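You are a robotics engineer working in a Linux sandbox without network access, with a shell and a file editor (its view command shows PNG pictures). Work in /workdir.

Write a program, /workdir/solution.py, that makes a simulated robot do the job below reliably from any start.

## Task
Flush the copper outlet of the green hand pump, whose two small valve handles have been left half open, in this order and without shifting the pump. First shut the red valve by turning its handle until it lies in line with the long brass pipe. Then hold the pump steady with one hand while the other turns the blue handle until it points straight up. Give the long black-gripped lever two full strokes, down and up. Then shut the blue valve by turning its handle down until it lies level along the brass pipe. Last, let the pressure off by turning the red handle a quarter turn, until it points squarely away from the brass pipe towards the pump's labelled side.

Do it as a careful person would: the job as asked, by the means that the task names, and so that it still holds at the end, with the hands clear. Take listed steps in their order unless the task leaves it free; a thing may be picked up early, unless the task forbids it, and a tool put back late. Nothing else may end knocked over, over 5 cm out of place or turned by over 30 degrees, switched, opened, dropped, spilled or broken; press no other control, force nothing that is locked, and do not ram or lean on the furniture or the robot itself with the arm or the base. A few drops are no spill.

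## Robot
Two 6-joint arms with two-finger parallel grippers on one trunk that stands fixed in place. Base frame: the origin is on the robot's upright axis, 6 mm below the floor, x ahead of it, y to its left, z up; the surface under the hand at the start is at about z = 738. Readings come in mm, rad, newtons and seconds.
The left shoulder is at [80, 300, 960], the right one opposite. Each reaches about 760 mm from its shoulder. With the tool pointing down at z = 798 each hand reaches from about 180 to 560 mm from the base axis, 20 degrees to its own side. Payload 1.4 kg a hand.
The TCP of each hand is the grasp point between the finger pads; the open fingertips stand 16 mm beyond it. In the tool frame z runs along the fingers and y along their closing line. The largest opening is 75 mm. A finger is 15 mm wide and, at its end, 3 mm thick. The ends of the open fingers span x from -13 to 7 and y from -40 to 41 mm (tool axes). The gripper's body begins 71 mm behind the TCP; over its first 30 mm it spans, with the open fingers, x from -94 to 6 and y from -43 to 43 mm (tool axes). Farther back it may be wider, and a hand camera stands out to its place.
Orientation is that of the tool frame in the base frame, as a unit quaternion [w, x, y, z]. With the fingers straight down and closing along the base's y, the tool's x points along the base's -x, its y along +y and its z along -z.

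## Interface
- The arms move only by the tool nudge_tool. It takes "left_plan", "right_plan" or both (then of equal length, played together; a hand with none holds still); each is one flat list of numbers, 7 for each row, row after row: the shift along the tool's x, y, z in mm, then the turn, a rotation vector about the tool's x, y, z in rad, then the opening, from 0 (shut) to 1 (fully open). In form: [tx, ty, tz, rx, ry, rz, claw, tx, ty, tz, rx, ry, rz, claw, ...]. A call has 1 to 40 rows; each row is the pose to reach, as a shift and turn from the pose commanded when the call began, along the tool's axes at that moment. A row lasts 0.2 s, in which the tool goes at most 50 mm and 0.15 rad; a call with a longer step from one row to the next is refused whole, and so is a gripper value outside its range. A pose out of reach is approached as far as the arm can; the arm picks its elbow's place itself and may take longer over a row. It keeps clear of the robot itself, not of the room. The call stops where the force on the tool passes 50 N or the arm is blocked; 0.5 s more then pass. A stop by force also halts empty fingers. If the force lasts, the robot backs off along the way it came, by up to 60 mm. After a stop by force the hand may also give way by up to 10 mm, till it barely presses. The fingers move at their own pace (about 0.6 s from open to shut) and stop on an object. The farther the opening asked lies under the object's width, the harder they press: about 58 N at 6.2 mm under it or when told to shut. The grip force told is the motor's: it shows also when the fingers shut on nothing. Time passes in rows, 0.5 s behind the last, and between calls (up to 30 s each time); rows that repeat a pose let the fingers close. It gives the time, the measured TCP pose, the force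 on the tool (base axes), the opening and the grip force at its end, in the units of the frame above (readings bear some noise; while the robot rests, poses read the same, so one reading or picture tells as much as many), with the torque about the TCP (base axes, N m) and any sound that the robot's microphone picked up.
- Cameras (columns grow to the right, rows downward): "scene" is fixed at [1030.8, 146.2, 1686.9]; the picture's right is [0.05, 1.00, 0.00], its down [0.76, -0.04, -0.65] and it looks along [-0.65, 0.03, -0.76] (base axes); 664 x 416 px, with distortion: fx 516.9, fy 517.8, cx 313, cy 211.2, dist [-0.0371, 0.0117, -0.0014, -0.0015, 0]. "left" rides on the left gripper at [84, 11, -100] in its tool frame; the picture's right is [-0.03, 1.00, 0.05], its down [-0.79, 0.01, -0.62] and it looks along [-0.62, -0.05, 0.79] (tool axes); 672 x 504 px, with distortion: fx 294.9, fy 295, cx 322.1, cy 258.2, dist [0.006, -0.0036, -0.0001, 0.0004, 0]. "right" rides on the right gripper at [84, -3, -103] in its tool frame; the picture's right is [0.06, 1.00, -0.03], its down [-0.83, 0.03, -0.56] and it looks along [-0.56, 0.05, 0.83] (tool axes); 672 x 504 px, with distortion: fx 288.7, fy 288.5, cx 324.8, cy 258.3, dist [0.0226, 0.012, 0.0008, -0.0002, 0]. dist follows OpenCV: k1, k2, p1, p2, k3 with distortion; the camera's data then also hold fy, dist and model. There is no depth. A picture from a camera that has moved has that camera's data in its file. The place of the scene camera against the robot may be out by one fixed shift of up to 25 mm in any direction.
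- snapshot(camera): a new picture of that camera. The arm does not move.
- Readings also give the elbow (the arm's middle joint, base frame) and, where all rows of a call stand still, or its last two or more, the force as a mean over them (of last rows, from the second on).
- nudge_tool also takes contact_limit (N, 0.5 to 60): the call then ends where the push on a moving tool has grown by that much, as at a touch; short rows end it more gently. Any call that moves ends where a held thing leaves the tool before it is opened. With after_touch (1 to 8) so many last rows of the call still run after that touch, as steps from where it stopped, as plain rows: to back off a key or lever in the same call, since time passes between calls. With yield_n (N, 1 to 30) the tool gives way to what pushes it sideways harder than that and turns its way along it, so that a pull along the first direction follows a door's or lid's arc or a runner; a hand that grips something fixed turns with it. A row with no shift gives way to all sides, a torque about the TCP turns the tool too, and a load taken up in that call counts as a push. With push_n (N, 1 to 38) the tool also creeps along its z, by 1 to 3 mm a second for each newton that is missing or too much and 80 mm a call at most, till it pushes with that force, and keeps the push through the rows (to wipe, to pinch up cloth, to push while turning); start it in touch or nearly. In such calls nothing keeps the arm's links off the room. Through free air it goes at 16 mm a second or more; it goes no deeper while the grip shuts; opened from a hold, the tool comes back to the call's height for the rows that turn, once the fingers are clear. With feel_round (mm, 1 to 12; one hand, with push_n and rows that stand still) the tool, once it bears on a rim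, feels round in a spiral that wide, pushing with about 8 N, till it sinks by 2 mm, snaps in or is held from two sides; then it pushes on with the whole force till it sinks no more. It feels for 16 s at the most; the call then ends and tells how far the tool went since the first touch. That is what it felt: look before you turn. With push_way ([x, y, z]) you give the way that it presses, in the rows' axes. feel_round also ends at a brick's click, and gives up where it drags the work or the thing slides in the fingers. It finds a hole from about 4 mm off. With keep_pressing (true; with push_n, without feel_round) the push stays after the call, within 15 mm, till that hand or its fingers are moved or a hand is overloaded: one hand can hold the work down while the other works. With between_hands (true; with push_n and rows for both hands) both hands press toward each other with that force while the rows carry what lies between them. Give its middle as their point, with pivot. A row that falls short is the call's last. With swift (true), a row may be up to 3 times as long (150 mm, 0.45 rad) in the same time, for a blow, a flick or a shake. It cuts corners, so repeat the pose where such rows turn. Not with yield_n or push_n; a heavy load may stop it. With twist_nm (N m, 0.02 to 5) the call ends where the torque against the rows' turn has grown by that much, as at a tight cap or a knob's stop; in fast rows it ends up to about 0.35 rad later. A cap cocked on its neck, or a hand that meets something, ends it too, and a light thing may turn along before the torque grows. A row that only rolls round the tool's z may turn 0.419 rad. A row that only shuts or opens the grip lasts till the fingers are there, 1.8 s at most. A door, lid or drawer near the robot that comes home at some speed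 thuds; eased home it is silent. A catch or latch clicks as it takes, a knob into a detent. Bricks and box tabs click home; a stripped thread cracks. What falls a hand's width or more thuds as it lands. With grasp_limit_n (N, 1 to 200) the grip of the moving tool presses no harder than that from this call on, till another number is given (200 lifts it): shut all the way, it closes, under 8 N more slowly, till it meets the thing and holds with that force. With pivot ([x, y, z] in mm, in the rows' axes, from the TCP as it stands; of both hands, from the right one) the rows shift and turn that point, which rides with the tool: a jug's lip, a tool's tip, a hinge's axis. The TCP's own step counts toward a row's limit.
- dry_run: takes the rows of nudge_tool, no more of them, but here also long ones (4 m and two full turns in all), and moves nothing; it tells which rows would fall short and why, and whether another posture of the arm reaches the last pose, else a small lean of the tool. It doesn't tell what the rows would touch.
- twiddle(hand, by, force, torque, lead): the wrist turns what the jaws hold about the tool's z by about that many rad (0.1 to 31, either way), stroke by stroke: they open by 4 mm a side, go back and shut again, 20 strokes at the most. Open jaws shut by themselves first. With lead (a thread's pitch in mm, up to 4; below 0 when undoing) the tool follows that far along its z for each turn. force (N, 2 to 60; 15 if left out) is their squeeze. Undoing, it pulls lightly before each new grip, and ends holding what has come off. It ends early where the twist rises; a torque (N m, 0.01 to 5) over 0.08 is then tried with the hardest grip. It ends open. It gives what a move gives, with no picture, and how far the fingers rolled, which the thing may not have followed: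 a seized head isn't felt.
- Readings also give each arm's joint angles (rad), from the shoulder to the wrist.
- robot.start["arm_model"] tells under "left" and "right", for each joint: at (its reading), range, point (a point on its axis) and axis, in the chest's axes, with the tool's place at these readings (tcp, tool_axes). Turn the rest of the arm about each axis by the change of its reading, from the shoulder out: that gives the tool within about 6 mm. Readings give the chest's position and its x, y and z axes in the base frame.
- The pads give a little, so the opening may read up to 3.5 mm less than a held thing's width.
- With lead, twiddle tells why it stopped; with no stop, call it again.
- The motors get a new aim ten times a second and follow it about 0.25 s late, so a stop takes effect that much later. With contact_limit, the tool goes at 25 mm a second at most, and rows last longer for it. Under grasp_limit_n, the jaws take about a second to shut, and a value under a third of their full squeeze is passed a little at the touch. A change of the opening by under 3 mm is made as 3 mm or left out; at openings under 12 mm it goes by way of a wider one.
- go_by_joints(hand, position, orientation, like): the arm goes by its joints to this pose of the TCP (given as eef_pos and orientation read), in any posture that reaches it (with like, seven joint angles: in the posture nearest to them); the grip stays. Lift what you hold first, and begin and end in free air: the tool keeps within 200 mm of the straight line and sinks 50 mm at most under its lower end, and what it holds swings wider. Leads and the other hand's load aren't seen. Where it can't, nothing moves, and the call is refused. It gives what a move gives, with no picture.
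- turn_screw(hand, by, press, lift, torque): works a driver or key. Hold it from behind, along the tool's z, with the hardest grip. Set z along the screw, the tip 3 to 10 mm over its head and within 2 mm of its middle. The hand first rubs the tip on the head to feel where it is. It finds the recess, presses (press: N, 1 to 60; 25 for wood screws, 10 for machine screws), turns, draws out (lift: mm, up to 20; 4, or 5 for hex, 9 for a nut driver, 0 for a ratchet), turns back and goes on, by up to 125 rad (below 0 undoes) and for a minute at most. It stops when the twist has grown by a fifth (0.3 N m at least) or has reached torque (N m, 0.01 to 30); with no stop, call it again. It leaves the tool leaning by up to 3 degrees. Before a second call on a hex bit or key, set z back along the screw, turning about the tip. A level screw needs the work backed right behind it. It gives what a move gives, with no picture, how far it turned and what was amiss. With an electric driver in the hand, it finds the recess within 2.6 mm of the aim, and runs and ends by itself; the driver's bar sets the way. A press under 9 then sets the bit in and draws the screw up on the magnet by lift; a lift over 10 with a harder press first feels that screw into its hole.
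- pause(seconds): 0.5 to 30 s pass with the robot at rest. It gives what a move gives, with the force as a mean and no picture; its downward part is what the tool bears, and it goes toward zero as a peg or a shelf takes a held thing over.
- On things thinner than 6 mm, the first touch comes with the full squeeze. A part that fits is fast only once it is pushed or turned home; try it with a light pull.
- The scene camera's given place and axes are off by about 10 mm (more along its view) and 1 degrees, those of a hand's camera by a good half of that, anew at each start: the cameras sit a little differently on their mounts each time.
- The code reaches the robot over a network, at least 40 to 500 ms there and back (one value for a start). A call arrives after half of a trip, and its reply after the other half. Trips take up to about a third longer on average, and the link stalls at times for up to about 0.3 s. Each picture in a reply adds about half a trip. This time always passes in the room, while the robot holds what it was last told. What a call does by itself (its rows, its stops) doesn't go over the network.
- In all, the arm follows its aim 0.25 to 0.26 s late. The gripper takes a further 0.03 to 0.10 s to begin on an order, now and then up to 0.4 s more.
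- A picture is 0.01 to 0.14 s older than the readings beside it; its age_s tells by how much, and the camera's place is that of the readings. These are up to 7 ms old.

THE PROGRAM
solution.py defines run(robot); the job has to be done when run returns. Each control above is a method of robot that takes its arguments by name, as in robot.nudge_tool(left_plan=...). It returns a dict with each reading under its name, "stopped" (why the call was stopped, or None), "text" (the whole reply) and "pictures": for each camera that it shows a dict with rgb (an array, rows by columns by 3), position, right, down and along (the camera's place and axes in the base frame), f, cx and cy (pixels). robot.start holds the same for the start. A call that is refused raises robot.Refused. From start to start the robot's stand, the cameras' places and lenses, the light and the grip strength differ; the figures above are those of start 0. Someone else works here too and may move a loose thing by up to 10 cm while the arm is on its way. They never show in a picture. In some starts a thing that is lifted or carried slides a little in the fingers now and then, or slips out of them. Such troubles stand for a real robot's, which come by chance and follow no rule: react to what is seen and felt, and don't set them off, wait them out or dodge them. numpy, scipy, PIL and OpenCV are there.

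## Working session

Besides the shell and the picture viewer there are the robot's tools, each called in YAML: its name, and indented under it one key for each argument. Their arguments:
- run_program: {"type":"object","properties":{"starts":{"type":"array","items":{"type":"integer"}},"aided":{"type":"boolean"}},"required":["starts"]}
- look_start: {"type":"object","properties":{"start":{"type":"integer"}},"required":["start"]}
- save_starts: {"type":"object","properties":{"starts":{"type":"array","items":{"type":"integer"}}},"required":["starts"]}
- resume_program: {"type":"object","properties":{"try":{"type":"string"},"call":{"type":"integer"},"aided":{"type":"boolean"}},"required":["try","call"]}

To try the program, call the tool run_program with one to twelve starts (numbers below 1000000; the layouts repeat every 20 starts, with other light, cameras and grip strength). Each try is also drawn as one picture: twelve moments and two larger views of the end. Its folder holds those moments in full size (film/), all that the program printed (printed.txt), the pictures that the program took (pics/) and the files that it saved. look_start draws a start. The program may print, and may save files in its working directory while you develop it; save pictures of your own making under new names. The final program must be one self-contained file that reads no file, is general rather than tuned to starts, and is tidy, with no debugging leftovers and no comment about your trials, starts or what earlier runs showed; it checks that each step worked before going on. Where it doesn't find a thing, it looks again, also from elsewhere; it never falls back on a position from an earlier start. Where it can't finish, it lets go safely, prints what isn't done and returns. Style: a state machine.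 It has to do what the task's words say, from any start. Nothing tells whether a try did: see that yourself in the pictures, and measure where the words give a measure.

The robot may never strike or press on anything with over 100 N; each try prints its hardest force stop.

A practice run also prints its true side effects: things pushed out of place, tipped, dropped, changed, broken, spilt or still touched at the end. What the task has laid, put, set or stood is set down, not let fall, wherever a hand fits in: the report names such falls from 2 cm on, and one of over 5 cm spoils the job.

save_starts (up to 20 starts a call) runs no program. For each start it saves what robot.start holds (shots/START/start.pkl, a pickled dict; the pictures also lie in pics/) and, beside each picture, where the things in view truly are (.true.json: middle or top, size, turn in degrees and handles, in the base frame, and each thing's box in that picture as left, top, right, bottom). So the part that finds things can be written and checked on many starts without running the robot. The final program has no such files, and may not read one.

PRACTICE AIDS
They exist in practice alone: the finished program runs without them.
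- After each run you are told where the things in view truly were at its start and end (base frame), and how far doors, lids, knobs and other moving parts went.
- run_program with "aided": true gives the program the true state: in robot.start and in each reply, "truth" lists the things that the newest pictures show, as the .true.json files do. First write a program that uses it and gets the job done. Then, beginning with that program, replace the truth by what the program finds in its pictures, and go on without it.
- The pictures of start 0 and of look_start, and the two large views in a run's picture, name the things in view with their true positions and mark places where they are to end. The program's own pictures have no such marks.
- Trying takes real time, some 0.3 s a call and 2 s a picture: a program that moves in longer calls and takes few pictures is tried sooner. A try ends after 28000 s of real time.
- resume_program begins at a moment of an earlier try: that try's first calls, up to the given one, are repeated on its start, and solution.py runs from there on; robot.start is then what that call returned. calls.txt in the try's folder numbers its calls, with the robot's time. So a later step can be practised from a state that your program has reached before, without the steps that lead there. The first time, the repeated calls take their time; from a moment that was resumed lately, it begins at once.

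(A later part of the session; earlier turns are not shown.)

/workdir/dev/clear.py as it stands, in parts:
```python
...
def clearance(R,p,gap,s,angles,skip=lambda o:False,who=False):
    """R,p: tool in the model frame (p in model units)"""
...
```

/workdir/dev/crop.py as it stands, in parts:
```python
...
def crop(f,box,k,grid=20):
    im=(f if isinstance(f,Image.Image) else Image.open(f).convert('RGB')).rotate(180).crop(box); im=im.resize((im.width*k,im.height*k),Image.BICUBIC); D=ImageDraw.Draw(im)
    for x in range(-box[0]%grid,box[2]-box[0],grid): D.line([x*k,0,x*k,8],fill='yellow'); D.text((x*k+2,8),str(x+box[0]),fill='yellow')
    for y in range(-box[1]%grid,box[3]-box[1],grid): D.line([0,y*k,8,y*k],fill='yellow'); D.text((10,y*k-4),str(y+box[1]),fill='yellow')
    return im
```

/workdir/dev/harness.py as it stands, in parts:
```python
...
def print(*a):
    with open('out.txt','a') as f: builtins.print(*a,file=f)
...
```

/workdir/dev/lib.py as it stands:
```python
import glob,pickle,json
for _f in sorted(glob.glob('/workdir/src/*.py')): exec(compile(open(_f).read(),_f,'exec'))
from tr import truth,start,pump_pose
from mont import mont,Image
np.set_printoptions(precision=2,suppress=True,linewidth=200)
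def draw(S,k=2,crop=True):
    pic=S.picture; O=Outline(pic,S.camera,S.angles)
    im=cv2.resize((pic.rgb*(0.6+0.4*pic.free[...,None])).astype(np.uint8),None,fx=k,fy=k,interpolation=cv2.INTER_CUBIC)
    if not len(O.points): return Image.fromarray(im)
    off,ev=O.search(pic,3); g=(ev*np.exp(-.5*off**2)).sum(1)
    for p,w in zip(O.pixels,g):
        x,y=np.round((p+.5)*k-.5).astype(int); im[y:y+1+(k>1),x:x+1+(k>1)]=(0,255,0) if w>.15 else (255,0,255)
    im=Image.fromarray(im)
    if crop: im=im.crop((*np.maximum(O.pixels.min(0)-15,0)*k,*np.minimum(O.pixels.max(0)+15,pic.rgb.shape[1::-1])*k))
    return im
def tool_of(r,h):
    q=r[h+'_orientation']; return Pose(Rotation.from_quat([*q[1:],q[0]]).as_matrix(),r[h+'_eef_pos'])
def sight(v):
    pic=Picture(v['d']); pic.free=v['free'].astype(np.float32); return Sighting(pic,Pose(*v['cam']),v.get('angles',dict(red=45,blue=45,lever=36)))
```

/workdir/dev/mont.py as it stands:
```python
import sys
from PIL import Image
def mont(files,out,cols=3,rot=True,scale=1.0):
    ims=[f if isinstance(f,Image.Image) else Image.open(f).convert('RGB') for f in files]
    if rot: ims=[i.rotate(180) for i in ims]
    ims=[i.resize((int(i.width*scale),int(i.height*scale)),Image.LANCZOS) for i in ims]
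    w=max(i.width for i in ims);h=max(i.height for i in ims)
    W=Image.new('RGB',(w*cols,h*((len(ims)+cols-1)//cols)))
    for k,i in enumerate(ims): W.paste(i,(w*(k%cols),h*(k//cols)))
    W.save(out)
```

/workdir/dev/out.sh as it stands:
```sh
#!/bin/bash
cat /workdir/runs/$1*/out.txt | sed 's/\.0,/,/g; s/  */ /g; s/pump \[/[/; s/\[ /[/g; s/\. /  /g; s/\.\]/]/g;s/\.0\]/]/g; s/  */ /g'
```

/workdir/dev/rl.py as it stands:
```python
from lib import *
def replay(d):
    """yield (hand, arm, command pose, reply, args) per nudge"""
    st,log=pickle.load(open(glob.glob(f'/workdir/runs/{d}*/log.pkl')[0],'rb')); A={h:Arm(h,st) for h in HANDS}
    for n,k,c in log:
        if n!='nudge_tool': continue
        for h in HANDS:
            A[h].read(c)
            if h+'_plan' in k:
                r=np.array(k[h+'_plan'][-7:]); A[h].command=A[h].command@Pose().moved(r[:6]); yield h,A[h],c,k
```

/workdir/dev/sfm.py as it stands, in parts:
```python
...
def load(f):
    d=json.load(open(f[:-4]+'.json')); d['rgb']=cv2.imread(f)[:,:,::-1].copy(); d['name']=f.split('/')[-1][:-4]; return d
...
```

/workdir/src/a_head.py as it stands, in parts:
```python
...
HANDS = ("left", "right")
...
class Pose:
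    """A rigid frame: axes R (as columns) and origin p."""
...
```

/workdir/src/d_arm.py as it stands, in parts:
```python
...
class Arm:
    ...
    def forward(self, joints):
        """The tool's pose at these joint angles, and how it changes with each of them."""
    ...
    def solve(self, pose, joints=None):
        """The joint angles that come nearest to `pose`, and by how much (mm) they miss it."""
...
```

```bash
cd /workdir && dev/out.sh 008 | awk '/take red/{c++} c==1' | head -32; echo ......; dev/out.sh 008 | awk '/take red/{c++} c>=2' | head -60 | cut -c1-110
```

```text
take red 0
 > 36.6 41.8 u 0.00 [-0.5 -1.3 3.1] 14.6 [3 2 1] tq 0.74 r 44 b 45 l 36 [634, 200, 858] -85.0
 > 34.8 39.2 u -0.26 [-1.7 -0.6 3.2] 14.6 [-1 0 -1] tq 0.76 r 42 b 45 l 36 [634, 200, 858] -85.0
 > 32.2 35.5 u -0.48 [-2 -0.8 2.8] 14.6 [1 -1 1] tq 0.70 r 38 b 45 l 36 [634, 200, 858] -85.0
 > 28.5 31.6 u -0.65 [-2 -0.6 2.6] 14.6 [-2 -1 0] tq 0.73 r 34 b 45 l 36 [634, 200, 858] -85.0
 > 24.6 27.1 u -0.80 [-2.2 -0.4 2.2] 14.6 [-2 -1 0] tq 0.74 r 30 b 45 l 36 [634, 200, 858] -85.0
 > 20.1 22.2 u -0.93 [-2.3 -0.4 1.6] 15.0 [-1 -1 -0] tq 0.84 r 26 b 45 l 36 [634, 200, 858] -85.0
 > 15.2 16.9 u -1.03 [-2.3 -0.3 1.7] 15.0 [-3 -2 1] tq 0.77 r 20 b 45 l 36 [634, 200, 858] -85.0
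 > 9.9 11.7 u -1.12 [-2.4 -0.1 1.2] 15.0 [-5 -2 -0] tq 0.87 r 16 b 45 l 36 [634, 200, 858] -85.0
 > 4.7 6.7 u -1.21 [-2.4 -0.1 0.7] 15.0 [-2 -4 -0] tq 0.81 r 11 b 45 l 36 [634, 200, 858] -85.0
 > -0.3 2.2 u -1.30 [-2.2 0.2 0.7] 15.0 [-4 -2 -0] tq 0.83 r 7 b 45 l 36 [634, 200, 858] -85.0
 > -2.0 1.4 u -1.43 [-2.7 0.2 0.5] 15.3 [-6 -1 0] tq 1.20 r 7 b 45 l 36 [634, 200, 858] -85.0
 > -2.8 0.5 u -1.60 [-2.7 0.5 0.1] 15.3 [0 -3 0] tq 1.38 r 6 b 45 l 36 [634, 200, 858] -85.0
 > -3.7 -0.8 u -1.77 [-3 0.3 0.4] 15.6 [-2 -3 0] tq 1.49 r 6 b 45 l 36 [634, 200, 858] -85.0
 > -5.0 -2.5 u -1.91 [-3.3 -0.1 0.3] 16.3 [1 -3 0] tq 1.65 r 6 b 45 l 36 [634, 200, 858] -85.0
 > -6.7 -4.5 u -2.04 [-3.4 -0.3 0.6] 16.7 [-2 -2 0] tq 1.78 r 5 b 45 l 36 [634, 200, 858] -85.0
 > -8.7 -5.8 u -2.15 [-3.6 -0.9 0.1] 17.0 [5 -3 2] tq 1.68 r 5 b 45 l 36 [634, 200, 858] -85.0
 > -10.0 -6.1 u -2.29 [-3.7 -1 0.2] 17.0 [3 -4 2] tq 1.48 r 5 b 45 l 36 [634, 200, 858] -85.0
 > -10.3 -6.2 u -2.48 [-3.8 -1 0.1] 17.0 [5 -4 2] tq 1.51 r 5 b 45 l 36 [634, 200, 858] -85.0
 > -10.4 -6.3 u -2.69 [-4.1 -1.1 0.2] 17.0 [4 -5 2] tq 1.60 r 5 b 45 l 36 [634, 200, 858] -85.0
 fingers 28 27.9 [-0.6 -5.2 -0.2] 0.1 TRUE r 4 b 45 l 36 [634, 200, 858] -85.0
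look#44 left 0.49 524 [1 1.8 -0.5] s 0.961
 measure red 4.0 TRUE r 4 b 45 l 36 [634, 200, 858] -85.0
look#46 left 0.61 318 [-0.7 -0.3 -2.2] s 0.957
look#48 left 0.55 261 [-1 0.2 -0.8] s 0.956
 place#49 [0.3 0.8 1.1] [-4.5 -0.3 -0.7]
 place#51 [-1.6 0.9 0.5] [-3.9 -0.1 1.4]
 fingers 0 47.3 [-3.9 -0.9 1 ] 17.9 TRUE r 4 b 45 l 36 [634, 200, 858] -85.0
look#55 right 0.56 211 [5.8 0 1.9] s 0.956
look#57 right 0.60 225 [-0.7 1.9 0.5] s 0.956
 place#58 [-0.2 1 -0.2] [-5 -2.7 1.2]
 place#60 [-0.5 -0.2 -0.2] [-4 -3 -0.3]
......
take red 0
 > 14.0 9.0 u 0.00 [-0 -1.1 3.9] 14.6 [5 -3 0] tq -0.54 r 9 b -0 l 36 [634, 200, 858] -85.0
 > 16.0 11.3 u 0.25 [1.5 -1.2 3.9] 14.3 [5 -2 0] tq -0.71 r 11 b -0 l 36 [634, 200, 858] -85.0
 > 18.3 14.2 u 0.48 [1.7 -1.7 3.9] 14.6 [10 -2 0] tq -0.86 r 13 b -0 l 36 [634, 200, 858] -85.0
 > 21.2 17.8 u 0.69 [1.9 -2 4.5] 14.6 [1 1 -1] tq -0.78 r 16 b -0 l 36 [634, 200, 858] -85.0
 > 24.8 21.8 u 0.86 [2 -2.6 5 ] 14.6 [-0 2 -0] tq -0.74 r 19 b -0 l 36 [634, 200, 858] -85.0
 > 28.8 26.8 u 1.01 [2.4 -3.2 5 ] 15.0 [5 1 -0] tq -0.77 r 24 b -0 l 36 [634, 200, 858] -85.0
 > 33.8 32.0 u 1.11 [2.3 -3.4 5.8] 15.0 [-1 2 0] tq -0.85 r 29 b -0 l 36 [634, 200, 858] -85.0
 > 39.0 38.0 u 1.20 [2.5 -3.8 6.2] 15.0 [3 2 -0] tq -0.81 r 35 b -0 l 36 [634, 200, 858] -85.0
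 > 45.0 44.4 u 1.25 [2.2 -3.9 6.3] 14.6 [6 2 -0] tq -0.78 r 42 b -0 l 36 [634, 200, 858] -85.0
 > 51.4 51.9 u 1.28 [2.1 -4.1 6.7] 14.6 [-0 2 -0] tq -0.69 r 50 b -0 l 36 [634, 200, 858] -85.0
 > 58.9 60.0 u 1.25 [2 -4.4 7.5] 14.3 [4 1 -1] tq -0.65 r 58 b -0 l 36 [634, 200, 858] -85.0
 > 67.0 68.5 u 1.20 [1.7 -4.9 8.1] 14.3 [1 3 -0] tq -0.77 r 67 b -0 l 36 [634, 200, 858] -85.0
 > 75.5 76.8 u 1.13 [1.4 -4.7 8.8] 13.6 [2 2 -0] tq -0.71 r 75 b -0 l 36 [634, 200, 858] -85.0
 > 83.8 85.2 u 1.06 [1.1 -4.4 9.1] 13.3 [10 -1 0] tq -0.77 r 84 b -0 l 36 [634, 200, 858] -85.0
 > 89.4 90.1 u 0.99 [0.7 -4.4 9.3] 13.3 [4 -1 1] tq -0.79 r 88 b -0 l 36 [634, 200, 858] -85.0
 > 94.3 92.4 u 0.95 [0.4 -3.2 9.1] 13.3 [7 -0 -0] tq -1.18 r 90 b -0 l 36 [634, 200, 858] -85.0
 > 96.6 93.3 u 1.05 [0.5 -3.4 9.2] 13.6 [-3 0 -1] tq -1.54 r 90 b -0 l 36 [634, 200, 858] -85.0
 > 97.5 94.1 u 1.21 [0.6 -3.5 9 ] 13.9 [2 0 -0] tq -1.74 r 90 b -0 l 36 [634, 200, 858] -85.0
 > 98.3 95.0 u 1.39 [0.9 -3.6 8.9] 14.3 [2 -0 0] tq -1.78 r 90 b -0 l 36 [634, 200, 858] -85.0
 > 99.2 96.7 u 1.55 [0.8 -3.5 9 ] 15.0 [-1 -0 -0] tq -1.92 r 90 b -0 l 36 [634, 200, 858] -85.0
 > 100.9 99.1 u 1.67 [0.8 -3.6 8.9] 16.0 [1 -0 -0] tq -1.92 r 90 b -0 l 36 [634, 200, 858] -85.0
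 > 103.3 101.7 u 1.76 [0.9 -3.4 8.7] 17.3 [4 -0 0] tq -1.94 r 90 b -0 l 36 [634, 200, 858] -85.0
 > 105.9 104.4 u 1.84 [1.4 -3.1 8.9] 18.4 [0 1 -0] tq -1.95 r 90 b -0 l 36 [634, 200, 858] -85.0
 > 108.6 107.5 u 1.92 [1.8 -3.1 8.8] 19.7 [-2 2 -2] tq -1.91 r 90 b -0 l 36 [634, 200, 858] -85.0
 > 111.7 110.9 u 1.98 [2.6 -2.7 8.9] 20.7 [-4 2 -2] tq -2.06 r 90 b -0 l 36 [633, 200, 858] -85.0
 fingers 28 27.9 [1.1 0.5 0.1] 0.0 TRUE r 90 b -0 l 36 [633, 200, 858] -85.0
look#313 left 0.49 508 [0.6 -0.8 0.6] s 0.955
 measure red 89.0 TRUE r 90 b -0 l 36 [633, 200, 858] -85.0
Done: the outlet is flushed, the blue valve is shut and the red valve is open.
```

View /workdir/runs/008_start0/film.png

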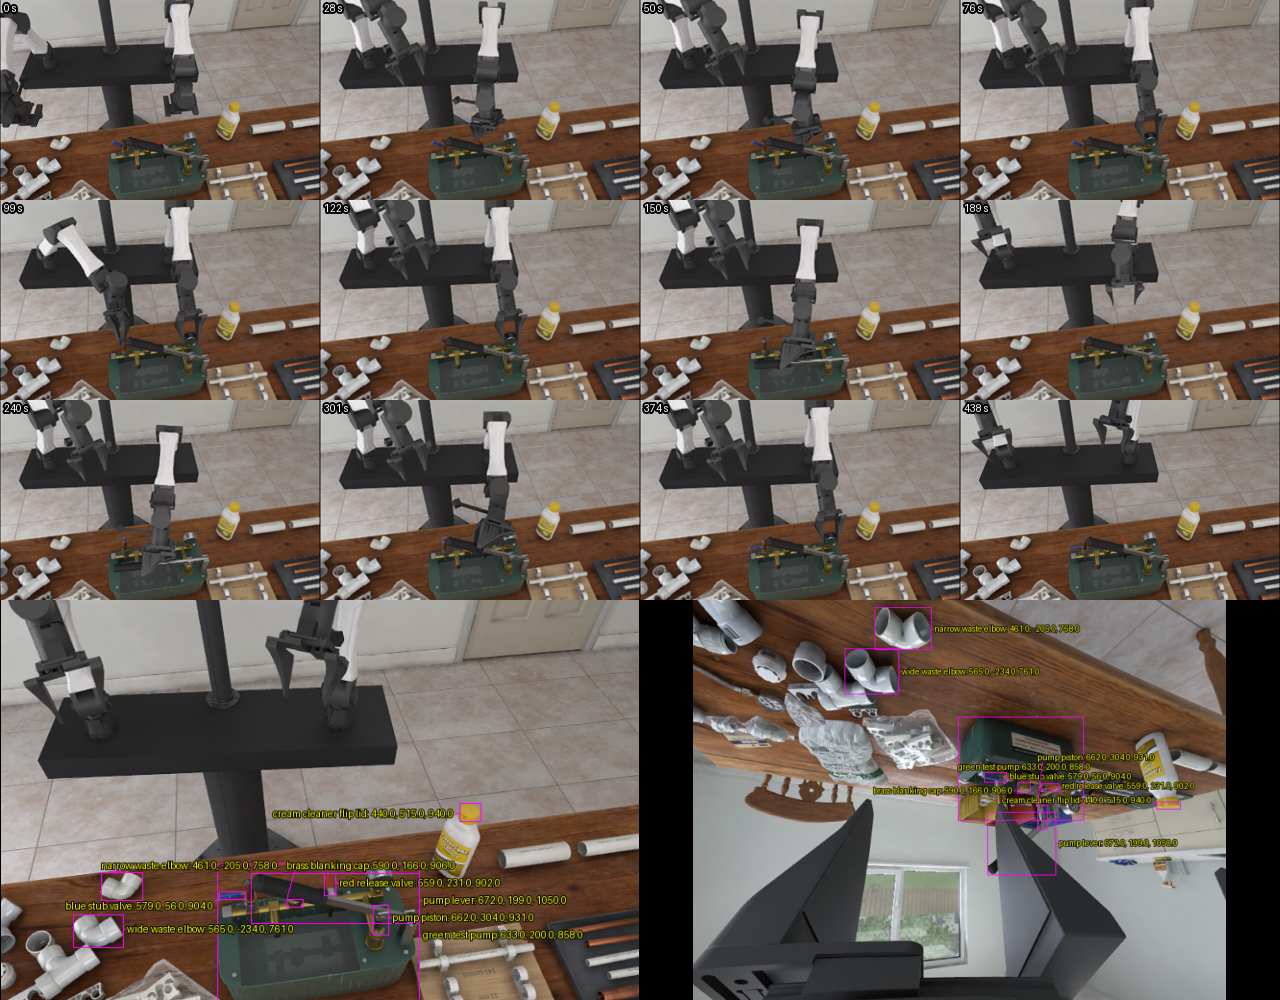

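```bash
cd /workdir && grep -n -i "red" runs/007_start0/printed.txt | head -40 | cut -c1-200; sed -n 1,71p dev/exp3.py | head -50
```

```text
STIFFNESS = 1000 * np.array([80, 80, 80, 10, 10, 10])
class Grip:
    def __init__(self, name, radius, depth, side, shut, opened):
        self.name, self.hinge, self.radius, self.depth, self.side, self.shut, self.opened = name, HINGES[name], radius, depth, side, shut, opened
    def pose(self, angle, scale):
        along = self.hinge.at(angle).R @ -Y
        z = unit(self.shut + (self.opened - self.shut) * angle / self.hinge.travel)
        x = self.side * unit(along - (along @ z) * z)
        return Pose(np.column_stack([x, np.cross(z, x), z]), scale * (self.hinge.pivot + self.radius * along) - (16 - self.depth) * z)
    def angle(self, tool, scale):
        if self.name == 'lever': along = tool((0, 0, 16 - self.depth)) - scale * self.hinge.pivot
        else:
            along = np.cross(self.hinge.axis, tool.R[:, 1]); along *= np.sign(along @ tool.R[:, 0]) * self.side
        return np.degrees(np.arctan2(along @ np.cross(self.hinge.axis, -Y), along @ -Y))
    def wrench(self, angle, scale):
        if self.name == 'lever': return np.r_[np.cross(self.hinge.axis, self.hinge.at(angle).R @ -Y) / (self.radius*scale), 0, 0, 0]
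        return np.r_[0, 0, 0, self.hinge.axis]
def pointing(yaw,pitch): return tool_axes(yaw,pitch)[:,2]
def survey(rig):
    L,Rr=rig.left,rig.right
    for a,sd in((L,1),(Rr,-1)):
        rig.send(a,[a.command.shifted([0,0,50]),Pose(a.command.R,[290,a.command.p[1],960]),Pose(tool_axes(0,70),[280,280*sd,1060]),Pose(tool_axes(-25*sd,50),[300,210*sd,1120])])
    for a in(L,Rr): rig.look(a)
def run(robot):
    rig=Rig(robot); L,Rr=rig.left,rig.right; B=rig.belief
    survey(rig)
    def joints_for(a,G):
        q,e=a.solve(B.reading_for(a,G),a.joints)
        if e>1: print('MISS',e,q)
        return q
    def place(a,G,tol=1.5,**k):
        rig.go(a,G,**k); q=joints_for(a,G); c=q.copy(); errs=[]
        for i in range(5):
            errs.append(np.linalg.norm(B.tool(a).p-G.p))
            if errs[-1]<tol: break
            c+=q-a.joints; rig.send(a,[a.forward(c)[0]],speed=3)
        print('place',np.array(errs))
    def back(G,d): return G.shifted(-d*G.R[:,2])
    def grasp(a,g,gap,via=(70,),lim=200):
        G=g.pose(rig.angles[g.name],B.scale); rig.go(a,back(G,via[0]),speed=15,opening=75); rig.look(a)
        G=g.pose(rig.angles[g.name],B.scale); place(a,back(G,g.depth+18),2.5,opening=gap,speed=10); place(a,G,speed=5); rig.look(a)
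        rig.send(a,[a.command],opening=0,grasp_limit_n=lim); T=B.tool(a); print('grasp',a.gap,G.inv()(T.p),g.angle(T,B.scale),a.force,REC.true())
    def turn(a,g,goal,step,gain,most):
        ang=g.angle(B.tool(a),B.scale); way=np.sign(goal-ang); u=0; aim=ang; still=0
        for i in range(22):
            u=np.clip(u+gain*(aim-ang),-most,most); aim=ang+way*step
            if (aim-goal)*way>3: aim=goal+3*way
            q=joints_for(a,g.pose(aim,B.scale)); W=g.wrench(aim,B.scale); W=np.r_[B.pump.R@W[:3],B.pump.R@W[3:]]
```

```bash
cd /workdir/dev && cat > c1.py <<'E'
from clear import *
st,log=pickle.load(open('/workdir/runs/008_start0/log.pkl','rb'))
for i,(n,k,c) in enumerate(log[:44]):
    if n=='nudge_tool' and 'left_plan' in k and i>12:
        R,p,state,ang=c['est'][:4]; s=state[4]; T=c['T']; a=dict(red=T['red release valve']['now'],blue=45,lever=36)
        g=c['left_finger_gap']
        tips=[Pose(R,p)([[6.5,sd*g/2,16],[-8,sd*g/2,16]])/s for sd in(-1,1)]
        print(i,a['red'],g,clearance(R,p/s,g,s,a,lambda o:o.joint=='red',True),np.round(tips,0).reshape(4,3).tolist())
E
OMP_NUM_THREADS=1 python c1.py
```

```text
13 45.0 36.0 (np.float64(17.9), 'brass[-48. -30. 175.]') [[-71.0, -2.0, 191.0], [-63.0, 9.0, 196.0], [-96.0, 21.0, 176.0], [-88.0, 33.0, 181.0]]
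14 45.0 36.0 (np.float64(15.0), 'brass[-48. -30. 175.]') [[-62.0, -1.0, 166.0], [-54.0, 11.0, 171.0], [-87.0, 23.0, 152.0], [-79.0, 35.0, 157.0]]
15 45.0 36.0 (np.float64(13.2), 'brass[-48. -30. 175.]') [[-59.0, -1.0, 164.0], [-51.0, 10.0, 169.0], [-84.0, 22.0, 150.0], [-76.0, 34.0, 155.0]]
16 45.0 36.0 (np.float64(12.5), 'brass[-48. -30. 175.]') [[-57.0, -1.0, 166.0], [-49.0, 10.0, 171.0], [-82.0, 22.0, 151.0], [-74.0, 34.0, 156.0]]
17 45.0 36.0 (np.float64(11.3), 'brass[-48. -30. 175.]') [[-56.0, -2.0, 166.0], [-48.0, 9.0, 172.0], [-82.0, 21.0, 152.0], [-74.0, 33.0, 157.0]]
18 45.0 36.0 (np.float64(11.8), 'brass[-48. -30. 175.]') [[-57.0, -2.0, 165.0], [-49.0, 9.0, 170.0], [-82.0, 21.0, 150.0], [-74.0, 33.0, 155.0]]
19 45.2 14.6 (np.float64(5.9), 'brass[-48.  40. 146.]') [[-64.0, 4.0, 162.0], [-56.0, 15.0, 167.0], [-74.0, 13.0, 156.0], [-66.0, 25.0, 161.0]]
20 43.7 14.6 (np.float64(5.4), 'brass[-48.  40. 146.]') [[-63.0, 3.0, 162.0], [-55.0, 15.0, 167.0], [-73.0, 12.0, 156.0], [-65.0, 24.0, 161.0]]
21 41.5 14.6 (np.float64(4.5), 'brass[-48.  40. 146.]') [[-61.0, 4.0, 162.0], [-54.0, 16.0, 167.0], [-71.0, 12.0, 156.0], [-64.0, 25.0, 161.0]]
22 38.1 14.6 (np.float64(5.4), 'brass[-48.  40. 146.]') [[-58.0, 3.0, 163.0], [-52.0, 16.0, 167.0], [-69.0, 11.0, 156.0], [-63.0, 24.0, 161.0]]
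23 34.4 14.6 (np.float64(5.0), 'brass[-48.  40. 146.]') [[-56.0, 2.0, 163.0], [-50.0, 15.0, 167.0], [-68.0, 9.0, 156.0], [-62.0, 22.0, 161.0]]
24 30.1 14.6 (np.float64(4.9), 'brass[-48.  40. 146.]') [[-53.0, 1.0, 164.0], [-48.0, 15.0, 167.0], [-65.0, 8.0, 157.0], [-60.0, 21.0, 160.0]]
25 25.5 15.0 (np.float64(6.2), 'brass[-48.  40. 146.]') [[-50.0, 1.0, 164.0], [-46.0, 15.0, 168.0], [-63.0, 6.0, 157.0], [-59.0, 20.0, 160.0]]
26 20.5 15.0 (np.float64(6.0), 'brass[-48.  40. 146.]') [[-47.0, 0.0, 165.0], [-44.0, 15.0, 167.0], [-60.0, 4.0, 157.0], [-57.0, 19.0, 160.0]]
27 15.7 15.0 (np.float64(6.5), 'brass[-48. -11. 146.]') [[-43.0, 0.0, 165.0], [-42.0, 15.0, 167.0], [-57.0, 3.0, 157.0], [-55.0, 18.0, 160.0]]
28 11.0 15.0 (np.float64(5.4), 'brass[-48. -11. 146.]') [[-40.0, 0.0, 166.0], [-40.0, 15.0, 168.0], [-54.0, 2.0, 158.0], [-53.0, 17.0, 160.0]]
29 6.9 15.0 (np.float64(4.2), 'brass[-48. -11. 146.]') [[-38.0, 1.0, 166.0], [-38.0, 16.0, 167.0], [-51.0, 1.0, 158.0], [-51.0, 16.0, 159.0]]
30 6.6 15.3 (np.float64(4.2), 'brass[-48. -11. 146.]') [[-37.0, 1.0, 166.0], [-37.0, 16.0, 167.0], [-51.0, 1.0, 158.0], [-51.0, 16.0, 159.0]]
31 6.3 15.3 (np.float64(4.3), 'brass[-48. -11. 146.]') [[-37.0, 1.0, 166.0], [-37.0, 16.0, 167.0], [-50.0, 1.0, 158.0], [-51.0, 16.0, 159.0]]
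32 6.0 15.6 (np.float64(3.9), 'brass[-48. -11. 146.]') [[-36.0, 2.0, 166.0], [-37.0, 17.0, 167.0], [-50.0, 1.0, 158.0], [-51.0, 16.0, 159.0]]
33 5.6 16.3 (np.float64(4.0), 'brass[-48. -11. 146.]') [[-35.0, 2.0, 167.0], [-36.0, 17.0, 168.0], [-50.0, 2.0, 158.0], [-51.0, 17.0, 159.0]]
34 5.4 16.7 (np.float64(3.6), 'brass[-48. -11. 146.]') [[-35.0, 3.0, 167.0], [-36.0, 18.0, 167.0], [-50.0, 2.0, 158.0], [-51.0, 16.0, 158.0]]
35 5.0 17.0 (np.float64(4.3), 'brass[-48. -11. 146.]') [[-34.0, 3.0, 168.0], [-36.0, 18.0, 168.0], [-49.0, 1.0, 159.0], [-51.0, 16.0, 159.0]]
36 4.7 17.0 (np.float64(4.3), 'brass[-48. -11. 146.]') [[-34.0, 3.0, 168.0], [-36.0, 18.0, 168.0], [-49.0, 2.0, 159.0], [-51.0, 16.0, 159.0]]
37 4.6 17.0 (np.float64(4.4), 'brass[-48. -11. 146.]') [[-34.0, 3.0, 168.0], [-36.0, 18.0, 168.0], [-49.0, 2.0, 159.0], [-51.0, 17.0, 159.0]]
38 4.6 17.0 (np.float64(4.4), 'brass[-48. -11. 146.]') [[-34.0, 4.0, 168.0], [-36.0, 19.0, 168.0], [-49.0, 2.0, 159.0], [-51.0, 17.0, 159.0]]
39 4.5 16.0 (np.float64(4.4), 'brass[-48. -11. 146.]') [[-36.0, -0.0, 167.0], [-37.0, 15.0, 168.0], [-50.0, -1.0, 159.0], [-51.0, 14.0, 159.0]]
40 4.5 27.9 (np.float64(4.4), 'brass[-48. -11. 146.]') [[-26.0, 2.0, 174.0], [-28.0, 17.0, 174.0], [-50.0, -1.0, 158.0], [-52.0, 14.0, 159.0]]
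41 4.5 27.9 (np.float64(31.3), 'brass[-48. -30. 175.]') [[-61.0, -1.0, 231.0], [-62.0, 14.0, 232.0], [-85.0, -3.0, 216.0], [-87.0, 12.0, 216.0]]
42 4.5 75.1 (np.float64(140.4), 'frontwall[-80.   0.  60.]') [[-170.0, 13.0, 267.0], [-158.0, 12.0, 276.0], [-164.0, 91.0, 267.0], [-152.0, 90.0, 277.0]]
```

```bash
cd /workdir && head -32 runs/007_start0/printed.txt | cut -c1-150; sed -n 50,71p dev/exp3.py | cut -c1-220; ls runs/008_start0/pics | head -12
```

```text
            q=joints_for(a,g.pose(aim,B.scale)); W=g.wrench(aim,B.scale); W=np.r_[B.pump.R@W[:3],B.pump.R@W[3:]]
            c=q+a.forward(q)[1].T@W*u*1000/STIFFNESS
            rig.send(a,[a.forward(c)[0]],speed=10); T=B.tool(a); new=g.angle(T,B.scale); P=g.pose(new,B.scale)
            print('%5.1f %5.1f u %.2f'%(aim,new,u),P.inv()(T.p),np.degrees(rotvec(P.R.T@T.R)),a.gap,a.force,REC.log[-1][2][a.hand+'_torque'],REC.true()[5:])
            still+=abs(new-goal)<5; ang=new
            if still>=3: break
        rig.angles[g.name]=goal
        rig.go(a,g.pose(ang,B.scale),speed=10); print('relaxed',g.angle(B.tool(a),B.scale),REC.true())
    def release(a,g,gap):
        rig.look(a); rig.send(a,[a.command],opening=gap); rig.send(a,[back(a.command,60)],speed=10); print('off',REC.true())
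    for d in (330,230): rig.go(L,rig.viewpoint((-50,0,150),d,-15,52)); rig.look(L)
    red=Grip('red',36,9,1,pointing(3,54),pointing(0,52))
    grasp(L,red,36); turn(L,red,0,8,.02,1.5); release(L,red,30)
    rig.go(L,rig.viewpoint((-50,40,150),280,-5,52),opening=75); rig.look(L)
    H=Pose(tool_axes(0,25),np.array([-48,128,205])*B.scale); rig.go(L,back(H,70)); rig.look(L); place(L,back(H,4),speed=10); rig.send(L,[L.command],opening=0,grasp_limit_n=20); print('hold',L.gap,REC.true())
    rig.go(Rr,rig.viewpoint((-60,-110,160),330,5,50)); rig.look(Rr)
    blue=Grip('blue',33,9,-1,pointing(-8,20),pointing(0,15))
    grasp(Rr,blue,36); turn(Rr,blue,90,8,.02,2); release(Rr,blue,30)
    rig.go(Rr,rig.viewpoint((-60,-150,160),380,10,50),opening=75); rig.look(Rr)
    rig.send(L,[L.command],opening=75); rig.go(L,back(H,90))
    z=pointing(-20,35); lever=Grip('lever',218,12,1,z,HINGES['lever'].at(36).R@z)
    grasp(L,lever,60,(90,)); turn(L,lever,0,6,.15,8); rig.look(L); turn(L,lever,36,6,.15,8); release(L,lever,60)
000_left.json
000_left.png
000_right.json
000_right.png
000_scene.json
000_scene.png
004_left.json
004_left.png
005_right.json
005_right.png
008_left.json
008_left.png
```

```bash
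cd /workdir/dev && cat > c2.py <<'E'
from lib import *
st,log=pickle.load(open('/workdir/runs/007_start0/log.pkl','rb'))
for i,(n,k,c) in enumerate(log[:50]):
    if n=='nudge_tool' and 'left_plan' in k and i>12:
        T=c['T']; print(i,T['red release valve']['now'],c['left_finger_gap'],c['left_torque'],c['left_ft_force'],c['left_eef_pos'])
print(T['red release valve'],T['blue stub valve'],T['pump lever'],sep='\n')
E
OMP_NUM_THREADS=1 python c2.py | tail -28; cat ../runs/008_start0/printed.txt | head
```

```text
16 45.0 36.0 [0.03, 0.02, 0.09] [5.5, -1.2, 0.0] [561.8, 212.0, 892.9]
17 45.0 36.0 [0.02, -0.07, 0.0] [2.3, -0.4, 0.1] [561.0, 211.2, 892.6]
19 45.2 14.6 [-0.16, 0.04, -0.08] [1.7, -0.2, 0.2] [563.0, 209.9, 893.3]
20 44.0 14.6 [0.37, 0.31, -0.91] [1.7, 0.8, -0.5] [563.7, 209.7, 893.4]
21 41.7 14.6 [0.5, -0.5, -0.83] [-7.3, 2.0, 0.2] [565.2, 208.8, 893.1]
22 39.3 14.6 [0.52, -0.63, -0.71] [-4.9, 0.4, -0.8] [566.5, 208.3, 893.0]
23 36.5 14.6 [0.53, -0.87, -0.73] [-0.2, -0.7, 0.1] [568.0, 207.8, 893.1]
24 33.6 15.0 [0.6, -0.56, -0.84] [2.4, -0.6, -0.9] [569.4, 207.1, 893.4]
25 30.4 15.0 [0.69, -0.81, -0.76] [-2.6, -0.6, -0.1] [571.6, 205.9, 893.1]
26 27.3 15.0 [0.76, -0.78, -0.72] [-4.5, -0.6, 0.6] [573.2, 205.5, 893.0]
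27 24.2 15.0 [0.9, -0.7, -0.82] [0.4, -1.2, -0.8] [575.1, 204.8, 893.2]
28 21.4 15.0 [0.94, -0.9, -0.68] [-2.7, -2.1, 0.0] [577.0, 204.5, 892.7]
29 18.7 15.3 [1.02, -0.77, -0.77] [-4.9, -1.7, -0.5] [578.7, 204.0, 892.7]
30 15.6 15.6 [1.05, -0.85, -0.69] [-6.9, -0.9, 0.1] [581.0, 203.9, 892.7]
31 12.2 15.6 [1.08, -0.7, -0.75] [-12.2, -0.9, -0.1] [582.8, 203.8, 892.7]
32 9.7 15.6 [1.24, -0.71, -0.84] [0.1, -3.4, 0.3] [584.5, 203.8, 892.8]
33 9.1 15.6 [1.26, -0.71, -0.77] [-4.7, -2.3, -0.4] [584.9, 204.0, 892.5]
34 9.0 14.6 [0.58, -0.18, -0.41] [-2.1, -0.6, -0.6] [584.4, 202.3, 892.5]
36 8.9 29.6 [0.07, -0.04, -0.02] [-2.2, -0.6, -1.5] [586.0, 202.2, 893.9]
37 8.9 29.6 [-0.02, -0.03, -0.04] [7.9, -2.0, 0.2] [557.3, 198.0, 940.7]
38 8.9 75.1 [-0.02, 0.02, 0.06] [5.5, -1.6, 1.2] [477.1, 238.6, 985.3]
40 8.9 75.1 [-0.02, 0.14, 0.07] [2.6, -1.1, 1.3] [522.6, 310.3, 954.2]
42 8.9 75.1 [-0.04, 0.09, 0.01] [-7.6, 0.0, 1.5] [578.9, 319.5, 917.3]
43 8.9 75.1 [0.01, 0.03, 0.03] [-5.0, 0.1, 0.6] [583.4, 320.0, 919.3]
44 8.9 47.3 [0.09, 0.06, 0.14] [-0.9, -1.1, 0.5] [585.8, 320.4, 921.4]
{'name': 'red release valve', 'centre': [583.0, 209.0, 902.0], 'handles': [[582.0, 204.0, 903.0]], 'moves': 'turns', 'axis': [0.0, 0.0, -1.0], 'pivot': [584.0, 234.0, 900.0], 'now': 8.9, 'shut_open': [0.0, 90.0]}
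{'name': 'blue stub valve', 'centre': [579.0, 65.0, 927.0], 'handles': [[579.0, 56.0, 936.0]], 'moves': 'turns', 'axis': [-1.0, -0.1, 0.0], 'pivot': [579.0, 88.0, 904.0], 'now': 45.0, 'shut_open': [0.0, 90.0]}
{'name': 'pump lever', 'centre': [672.0, 199.0, 1050.0], 'handles': [[676.0, 159.0, 1080.0]], 'moves': 'turns', 'axis': [1.0, 0.1, 0.0], 'pivot': [657.0, 357.0, 935.0], 'now': -0.0, 'shut_open': [0.0, 36.0]}
```

```bash
cd /workdir/dev && ls ../runs/007_start0/pics | grep png | tr '\n' ' '; ls ../runs/008_start0/pics | grep png | tr '\n' ' '; python - <<'E'
from PIL import Image
import glob
a=Image.open('/workdir/runs/007_start0/pics/036_left.png').rotate(180)
fs=sorted(glob.glob('/workdir/runs/008_start0/pics/*left.png'))
b=Image.open(fs[-2]).rotate(180)
W=Image.new('RGB',(1280,720))
W.paste(a.crop((220,110,460,380)).resize((640,720),Image.BICUBIC),(0,0)); W.paste(b.crop((220,110,460,380)).resize((640,720),Image.BICUBIC),(640,0)); W.save('/workdir/pics/z.png')
E
```

```text
000_left.png 000_right.png 000_scene.png 004_left.png 005_right.png 008_left.png 010_left.png 013_left.png 023_left.png 044_left.png 050_left.png 052_left.png 059_right.png 062_right.png 068_right.png 086_right.png 091_right.png 097_left.png 112_left.png 126_left.png 138_left.png 000_left.png 000_right.png 000_scene.png 004_left.png 005_right.png 008_left.png 010_right.png 013_left.png 015_left.png 054_left.png 056_left.png 059_left.png 067_right.png 070_right.png 106_right.png 111_right.png 115_left.png 117_left.png 143_right.png 145_right.png 148_right.png 155_left.png 156_right.png 159_left.png 161_right.png 162_right.png 165_left.png 167_left.png 197_right.png 214_right.png 235_right.png 250_right.png 257_left.png 259_left.png 269_right.png 271_right.png 306_right.png 313_left.png 315_left.png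 354_left.png Traceback (most recent call last):
  File "<stdin>", line 3, in <module>
    fp = builtins.open(filename, "rb")
FileNotFoundError: [Errno 2] No such file or directory: '/workdir/runs/007_start0/pics/036_left.png'
```

View /workdir/pics/z.png

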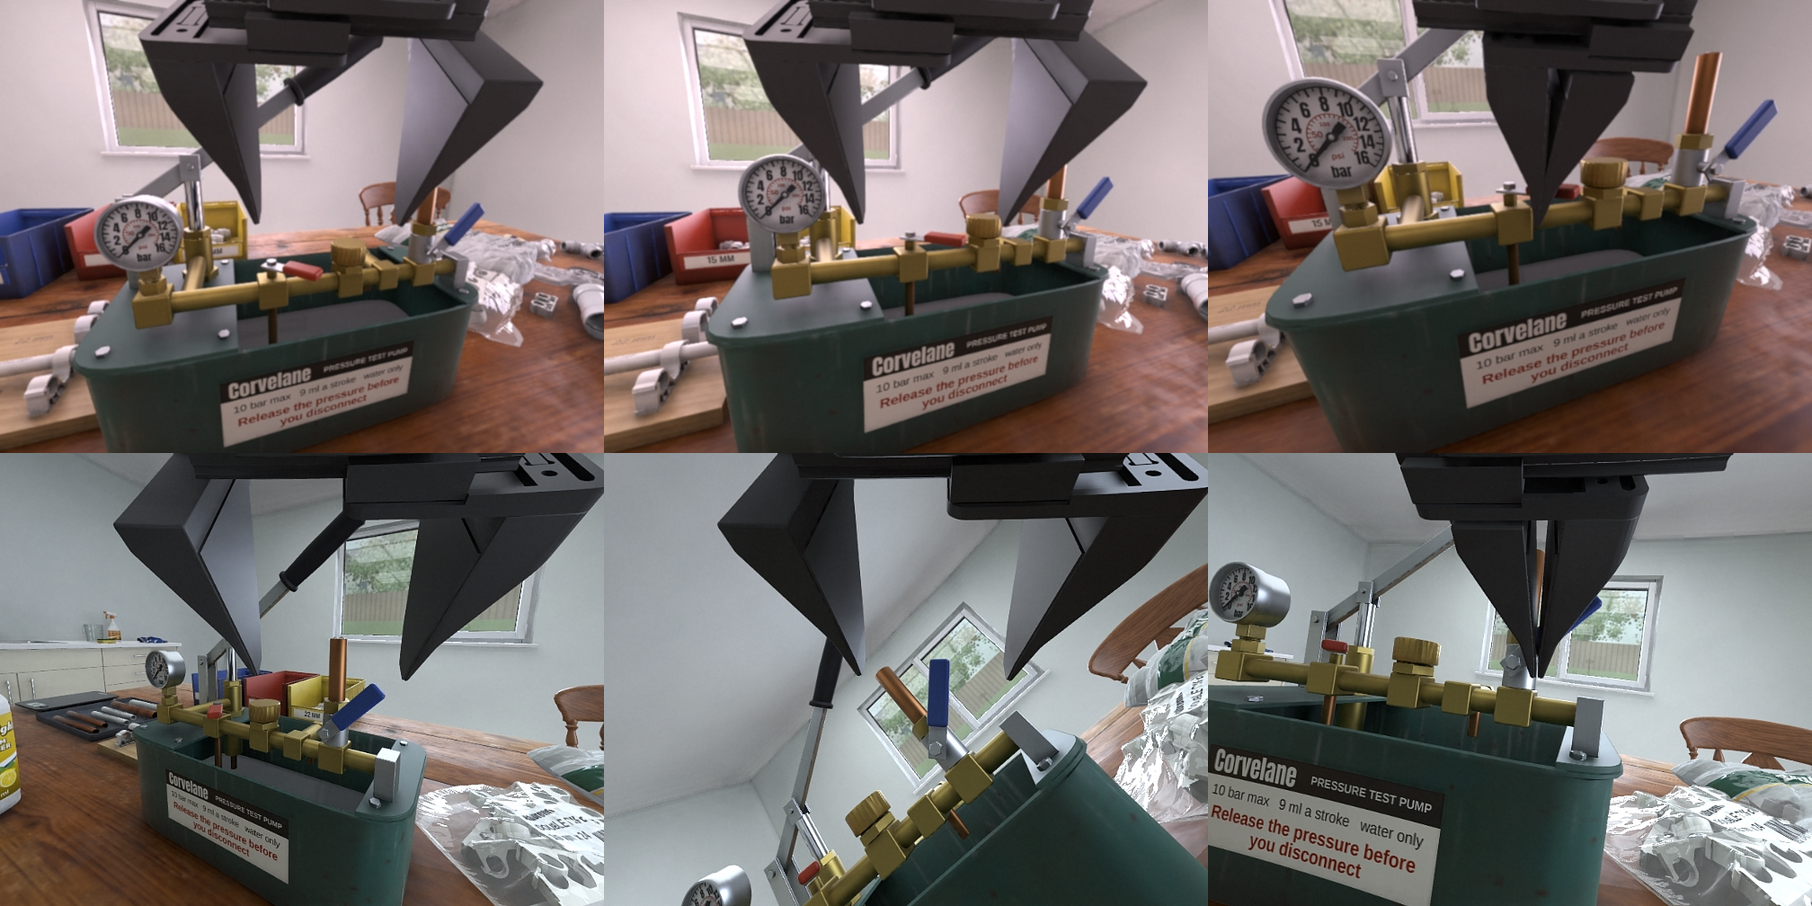

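```bash
cd /workdir/dev && python - <<'E'
from PIL import Image
a=Image.open('/workdir/runs/007_start0/pics/044_left.png').rotate(180)
b=Image.open('/workdir/runs/008_start0/pics/315_left.png').rotate(180)
W=Image.new('RGB',(1200,600))
W.paste(a.crop((240,130,460,350)).resize((600,600),Image.BICUBIC),(0,0)); W.paste(b.crop((240,110,460,330)).resize((600,600),Image.BICUBIC),(600,0)); W.save('/workdir/pics/z.png')
E
```

```text
(no output)
```

View /workdir/pics/z.png

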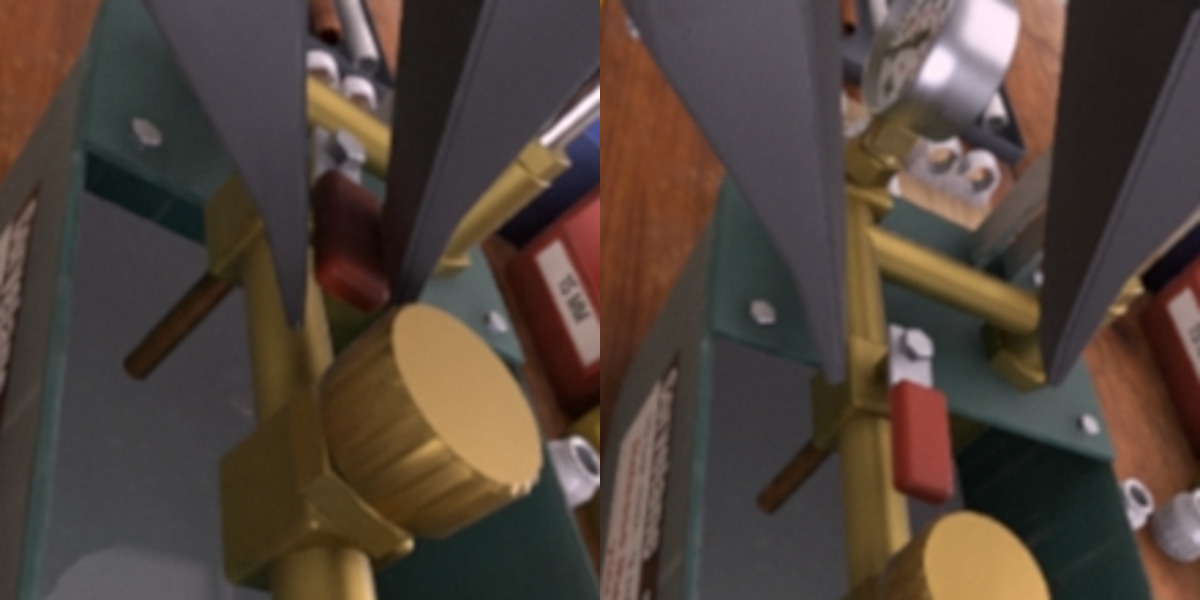

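```bash
cd /workdir/dev && cat > c3.py <<'E'
from rl import *
import sys
import matplotlib; matplotlib.use('Agg'); import matplotlib.pyplot as plt
D={h:[] for h in HANDS}; prev={}
for h,A,c,k in replay(sys.argv[1]):
    q=A.joints.copy(); cq=A.solve(A.command,q)[0]
    if h in prev and A.gap>27 and not (30<A.gap<49 and abs(A.gap-36)>.3): D[h].append((np.degrees(q-prev[h][0]),np.degrees(cq-q),np.degrees(cq-prev[h][1]),A.reading.p-A.forward(q)[0].p))
    prev[h]=q,cq
f,ax=plt.subplots(2,6,figsize=(18,6))
for i,h in enumerate(HANDS):
    print(h,np.mean([d[3] for d in D[h]],0),np.std([d[3] for d in D[h]],0))
    d=np.array([d[:3] for d in D[h]])
    for j in range(6):
        ax[i,j].plot(np.arcsinh(d[:,0,j]*2),d[:,1,j],'.'); ax[i,j].grid(); ax[i,j].set_ylim(-1.5,1.5); ax[i,j].set_title(f'{h} {j}')
plt.tight_layout(); plt.savefig('/workdir/pics/z.png',dpi=70)
E
OMP_NUM_THREADS=1 python c3.py 008
```

```text
Traceback (most recent call last):
  File "/workdir/dev/c3.py", line 3, in <module>
    import matplotlib; matplotlib.use('Agg'); import matplotlib.pyplot as plt
    ^^^^^^^^^^^^^^^^^
ModuleNotFoundError: No module named 'matplotlib'
```

View /workdir/pics/z.png

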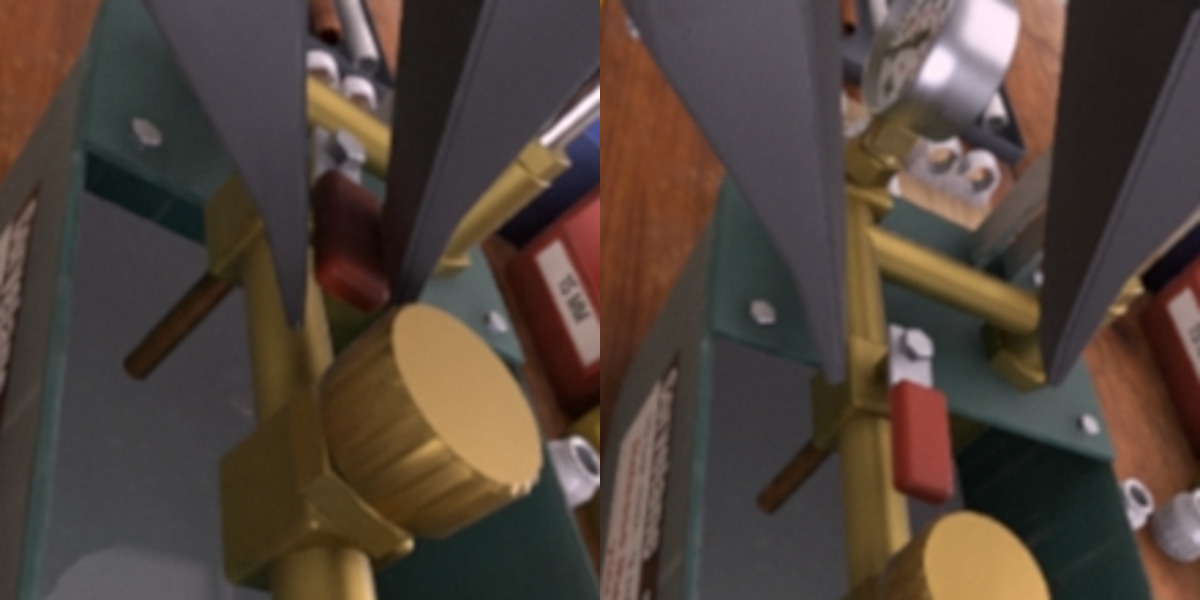

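```bash
cd /workdir/dev && cat > c3.py <<'E'
from rl import *
import sys
D={h:[] for h in HANDS}; prev={}
for h,A,c,k in replay(sys.argv[1]):
    q=A.joints.copy(); cq=A.solve(A.command,q)[0]
    if h in prev and A.gap>27 and not (30<A.gap<49 and abs(A.gap-36)>.3): D[h].append((np.degrees(q-prev[h][0]),np.degrees(cq-q),np.degrees(cq-prev[h][1]),A.reading.p-A.forward(q)[0].p))
    prev[h]=q,cq
im=np.full((520,1560,3),255,np.uint8)
for i,h in enumerate(HANDS):
    print(h,np.mean([d[3] for d in D[h]],0),np.std([d[3] for d in D[h]],0))
    d=np.array([d[:3] for d in D[h]])
    for j in range(6):
        ox,oy=130+260*j,130+260*i
        for v in(-1,-.5,0,.5,1): cv2.line(im,(ox-120,int(oy-100*v)),(ox+120,int(oy-100*v)),(200,200,200))
        cv2.line(im,(ox,oy-120),(ox,oy+120),(200,200,200))
        for a,b in zip(d[:,0,j],d[:,1,j]): cv2.circle(im,(int(ox+20*np.arcsinh(a*3)),int(oy-100*np.clip(b,-1.25,1.25))),2,(200,0,0),-1)
Image.fromarray(im).save('/workdir/pics/z.png')
for d in D['left'][4:14]: print(d[2],d[0],d[1])
E
OMP_NUM_THREADS=1 python c3.py 008
```

```text
left [0.17 0.12 0.05] [0.22 0.3  0.47]
right [ 0.26 -0.13  0.09] [0.22 0.31 0.35]
[ 0.06  0.32 -0.15  0.28 -0.07 -0.17] [ 0.11  0.29  0.    0.    0.   -0.17] [-0.3   0.72  0.1  -0.04 -0.57 -0.66]
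[-0.45  3.83 -1.09 -2.47 -0.25 -0.39] [-0.52  3.61 -0.57 -2.12 -0.23 -0.74] [-0.23  0.94 -0.42 -0.4  -0.59 -0.31]
[ 0.06  0.18 -0.41 -0.28 -0.02  0.28] [ 0.    0.69 -0.8   0.11 -0.17  0.  ] [-0.18  0.43 -0.03 -0.79 -0.44 -0.03]
[ 0.06 -0.37  0.22 -0.37  0.12  0.28] [-0.11 -0.06  0.   -0.52 -0.17  0.  ] [-0.01  0.13  0.19 -0.64 -0.15  0.25]
[ 0.15 -0.32  0.22  0.05  0.25  0.28] [ 0.11 -0.11  0.17 -0.29  0.17  0.4 ] [ 0.03 -0.08  0.24 -0.31 -0.07  0.13]
[ 0.06 -0.23  0.08  0.28  0.11 -0.04] [ 0.    0.    0.23 -0.11  0.    0.  ] [ 0.08 -0.31  0.1   0.08  0.04  0.08]
[-0. -0.  0. -0. -0. -0.] [ 0.   -0.11  0.   -0.74  0.4   2.75] [-0.14  0.31 -0.46  1.71 -0.06  0.72]
[  2.03 -10.31   2.39   6.78   1.18   0.76] [ 1.38 -9.11  1.2   8.54  0.57  1.09] [ 0.51 -0.89  0.73 -0.04  0.55  0.4 ]
[  -0.61  -16.96   10.18   -0.66   -5.92 -100.46] [ -0.29 -16.9    9.68  -0.52  -5.1  -99.64] [ 0.19 -0.94  1.23 -0.18 -0.28 -0.43]
[-10.3   -6.87  34.03 -54.51  -1.64  -6.44] [ -9.97  -7.91  35.01 -53.92  -1.72  -6.7 ] [-0.14  0.1   0.25 -0.78 -0.2  -0.16]
```

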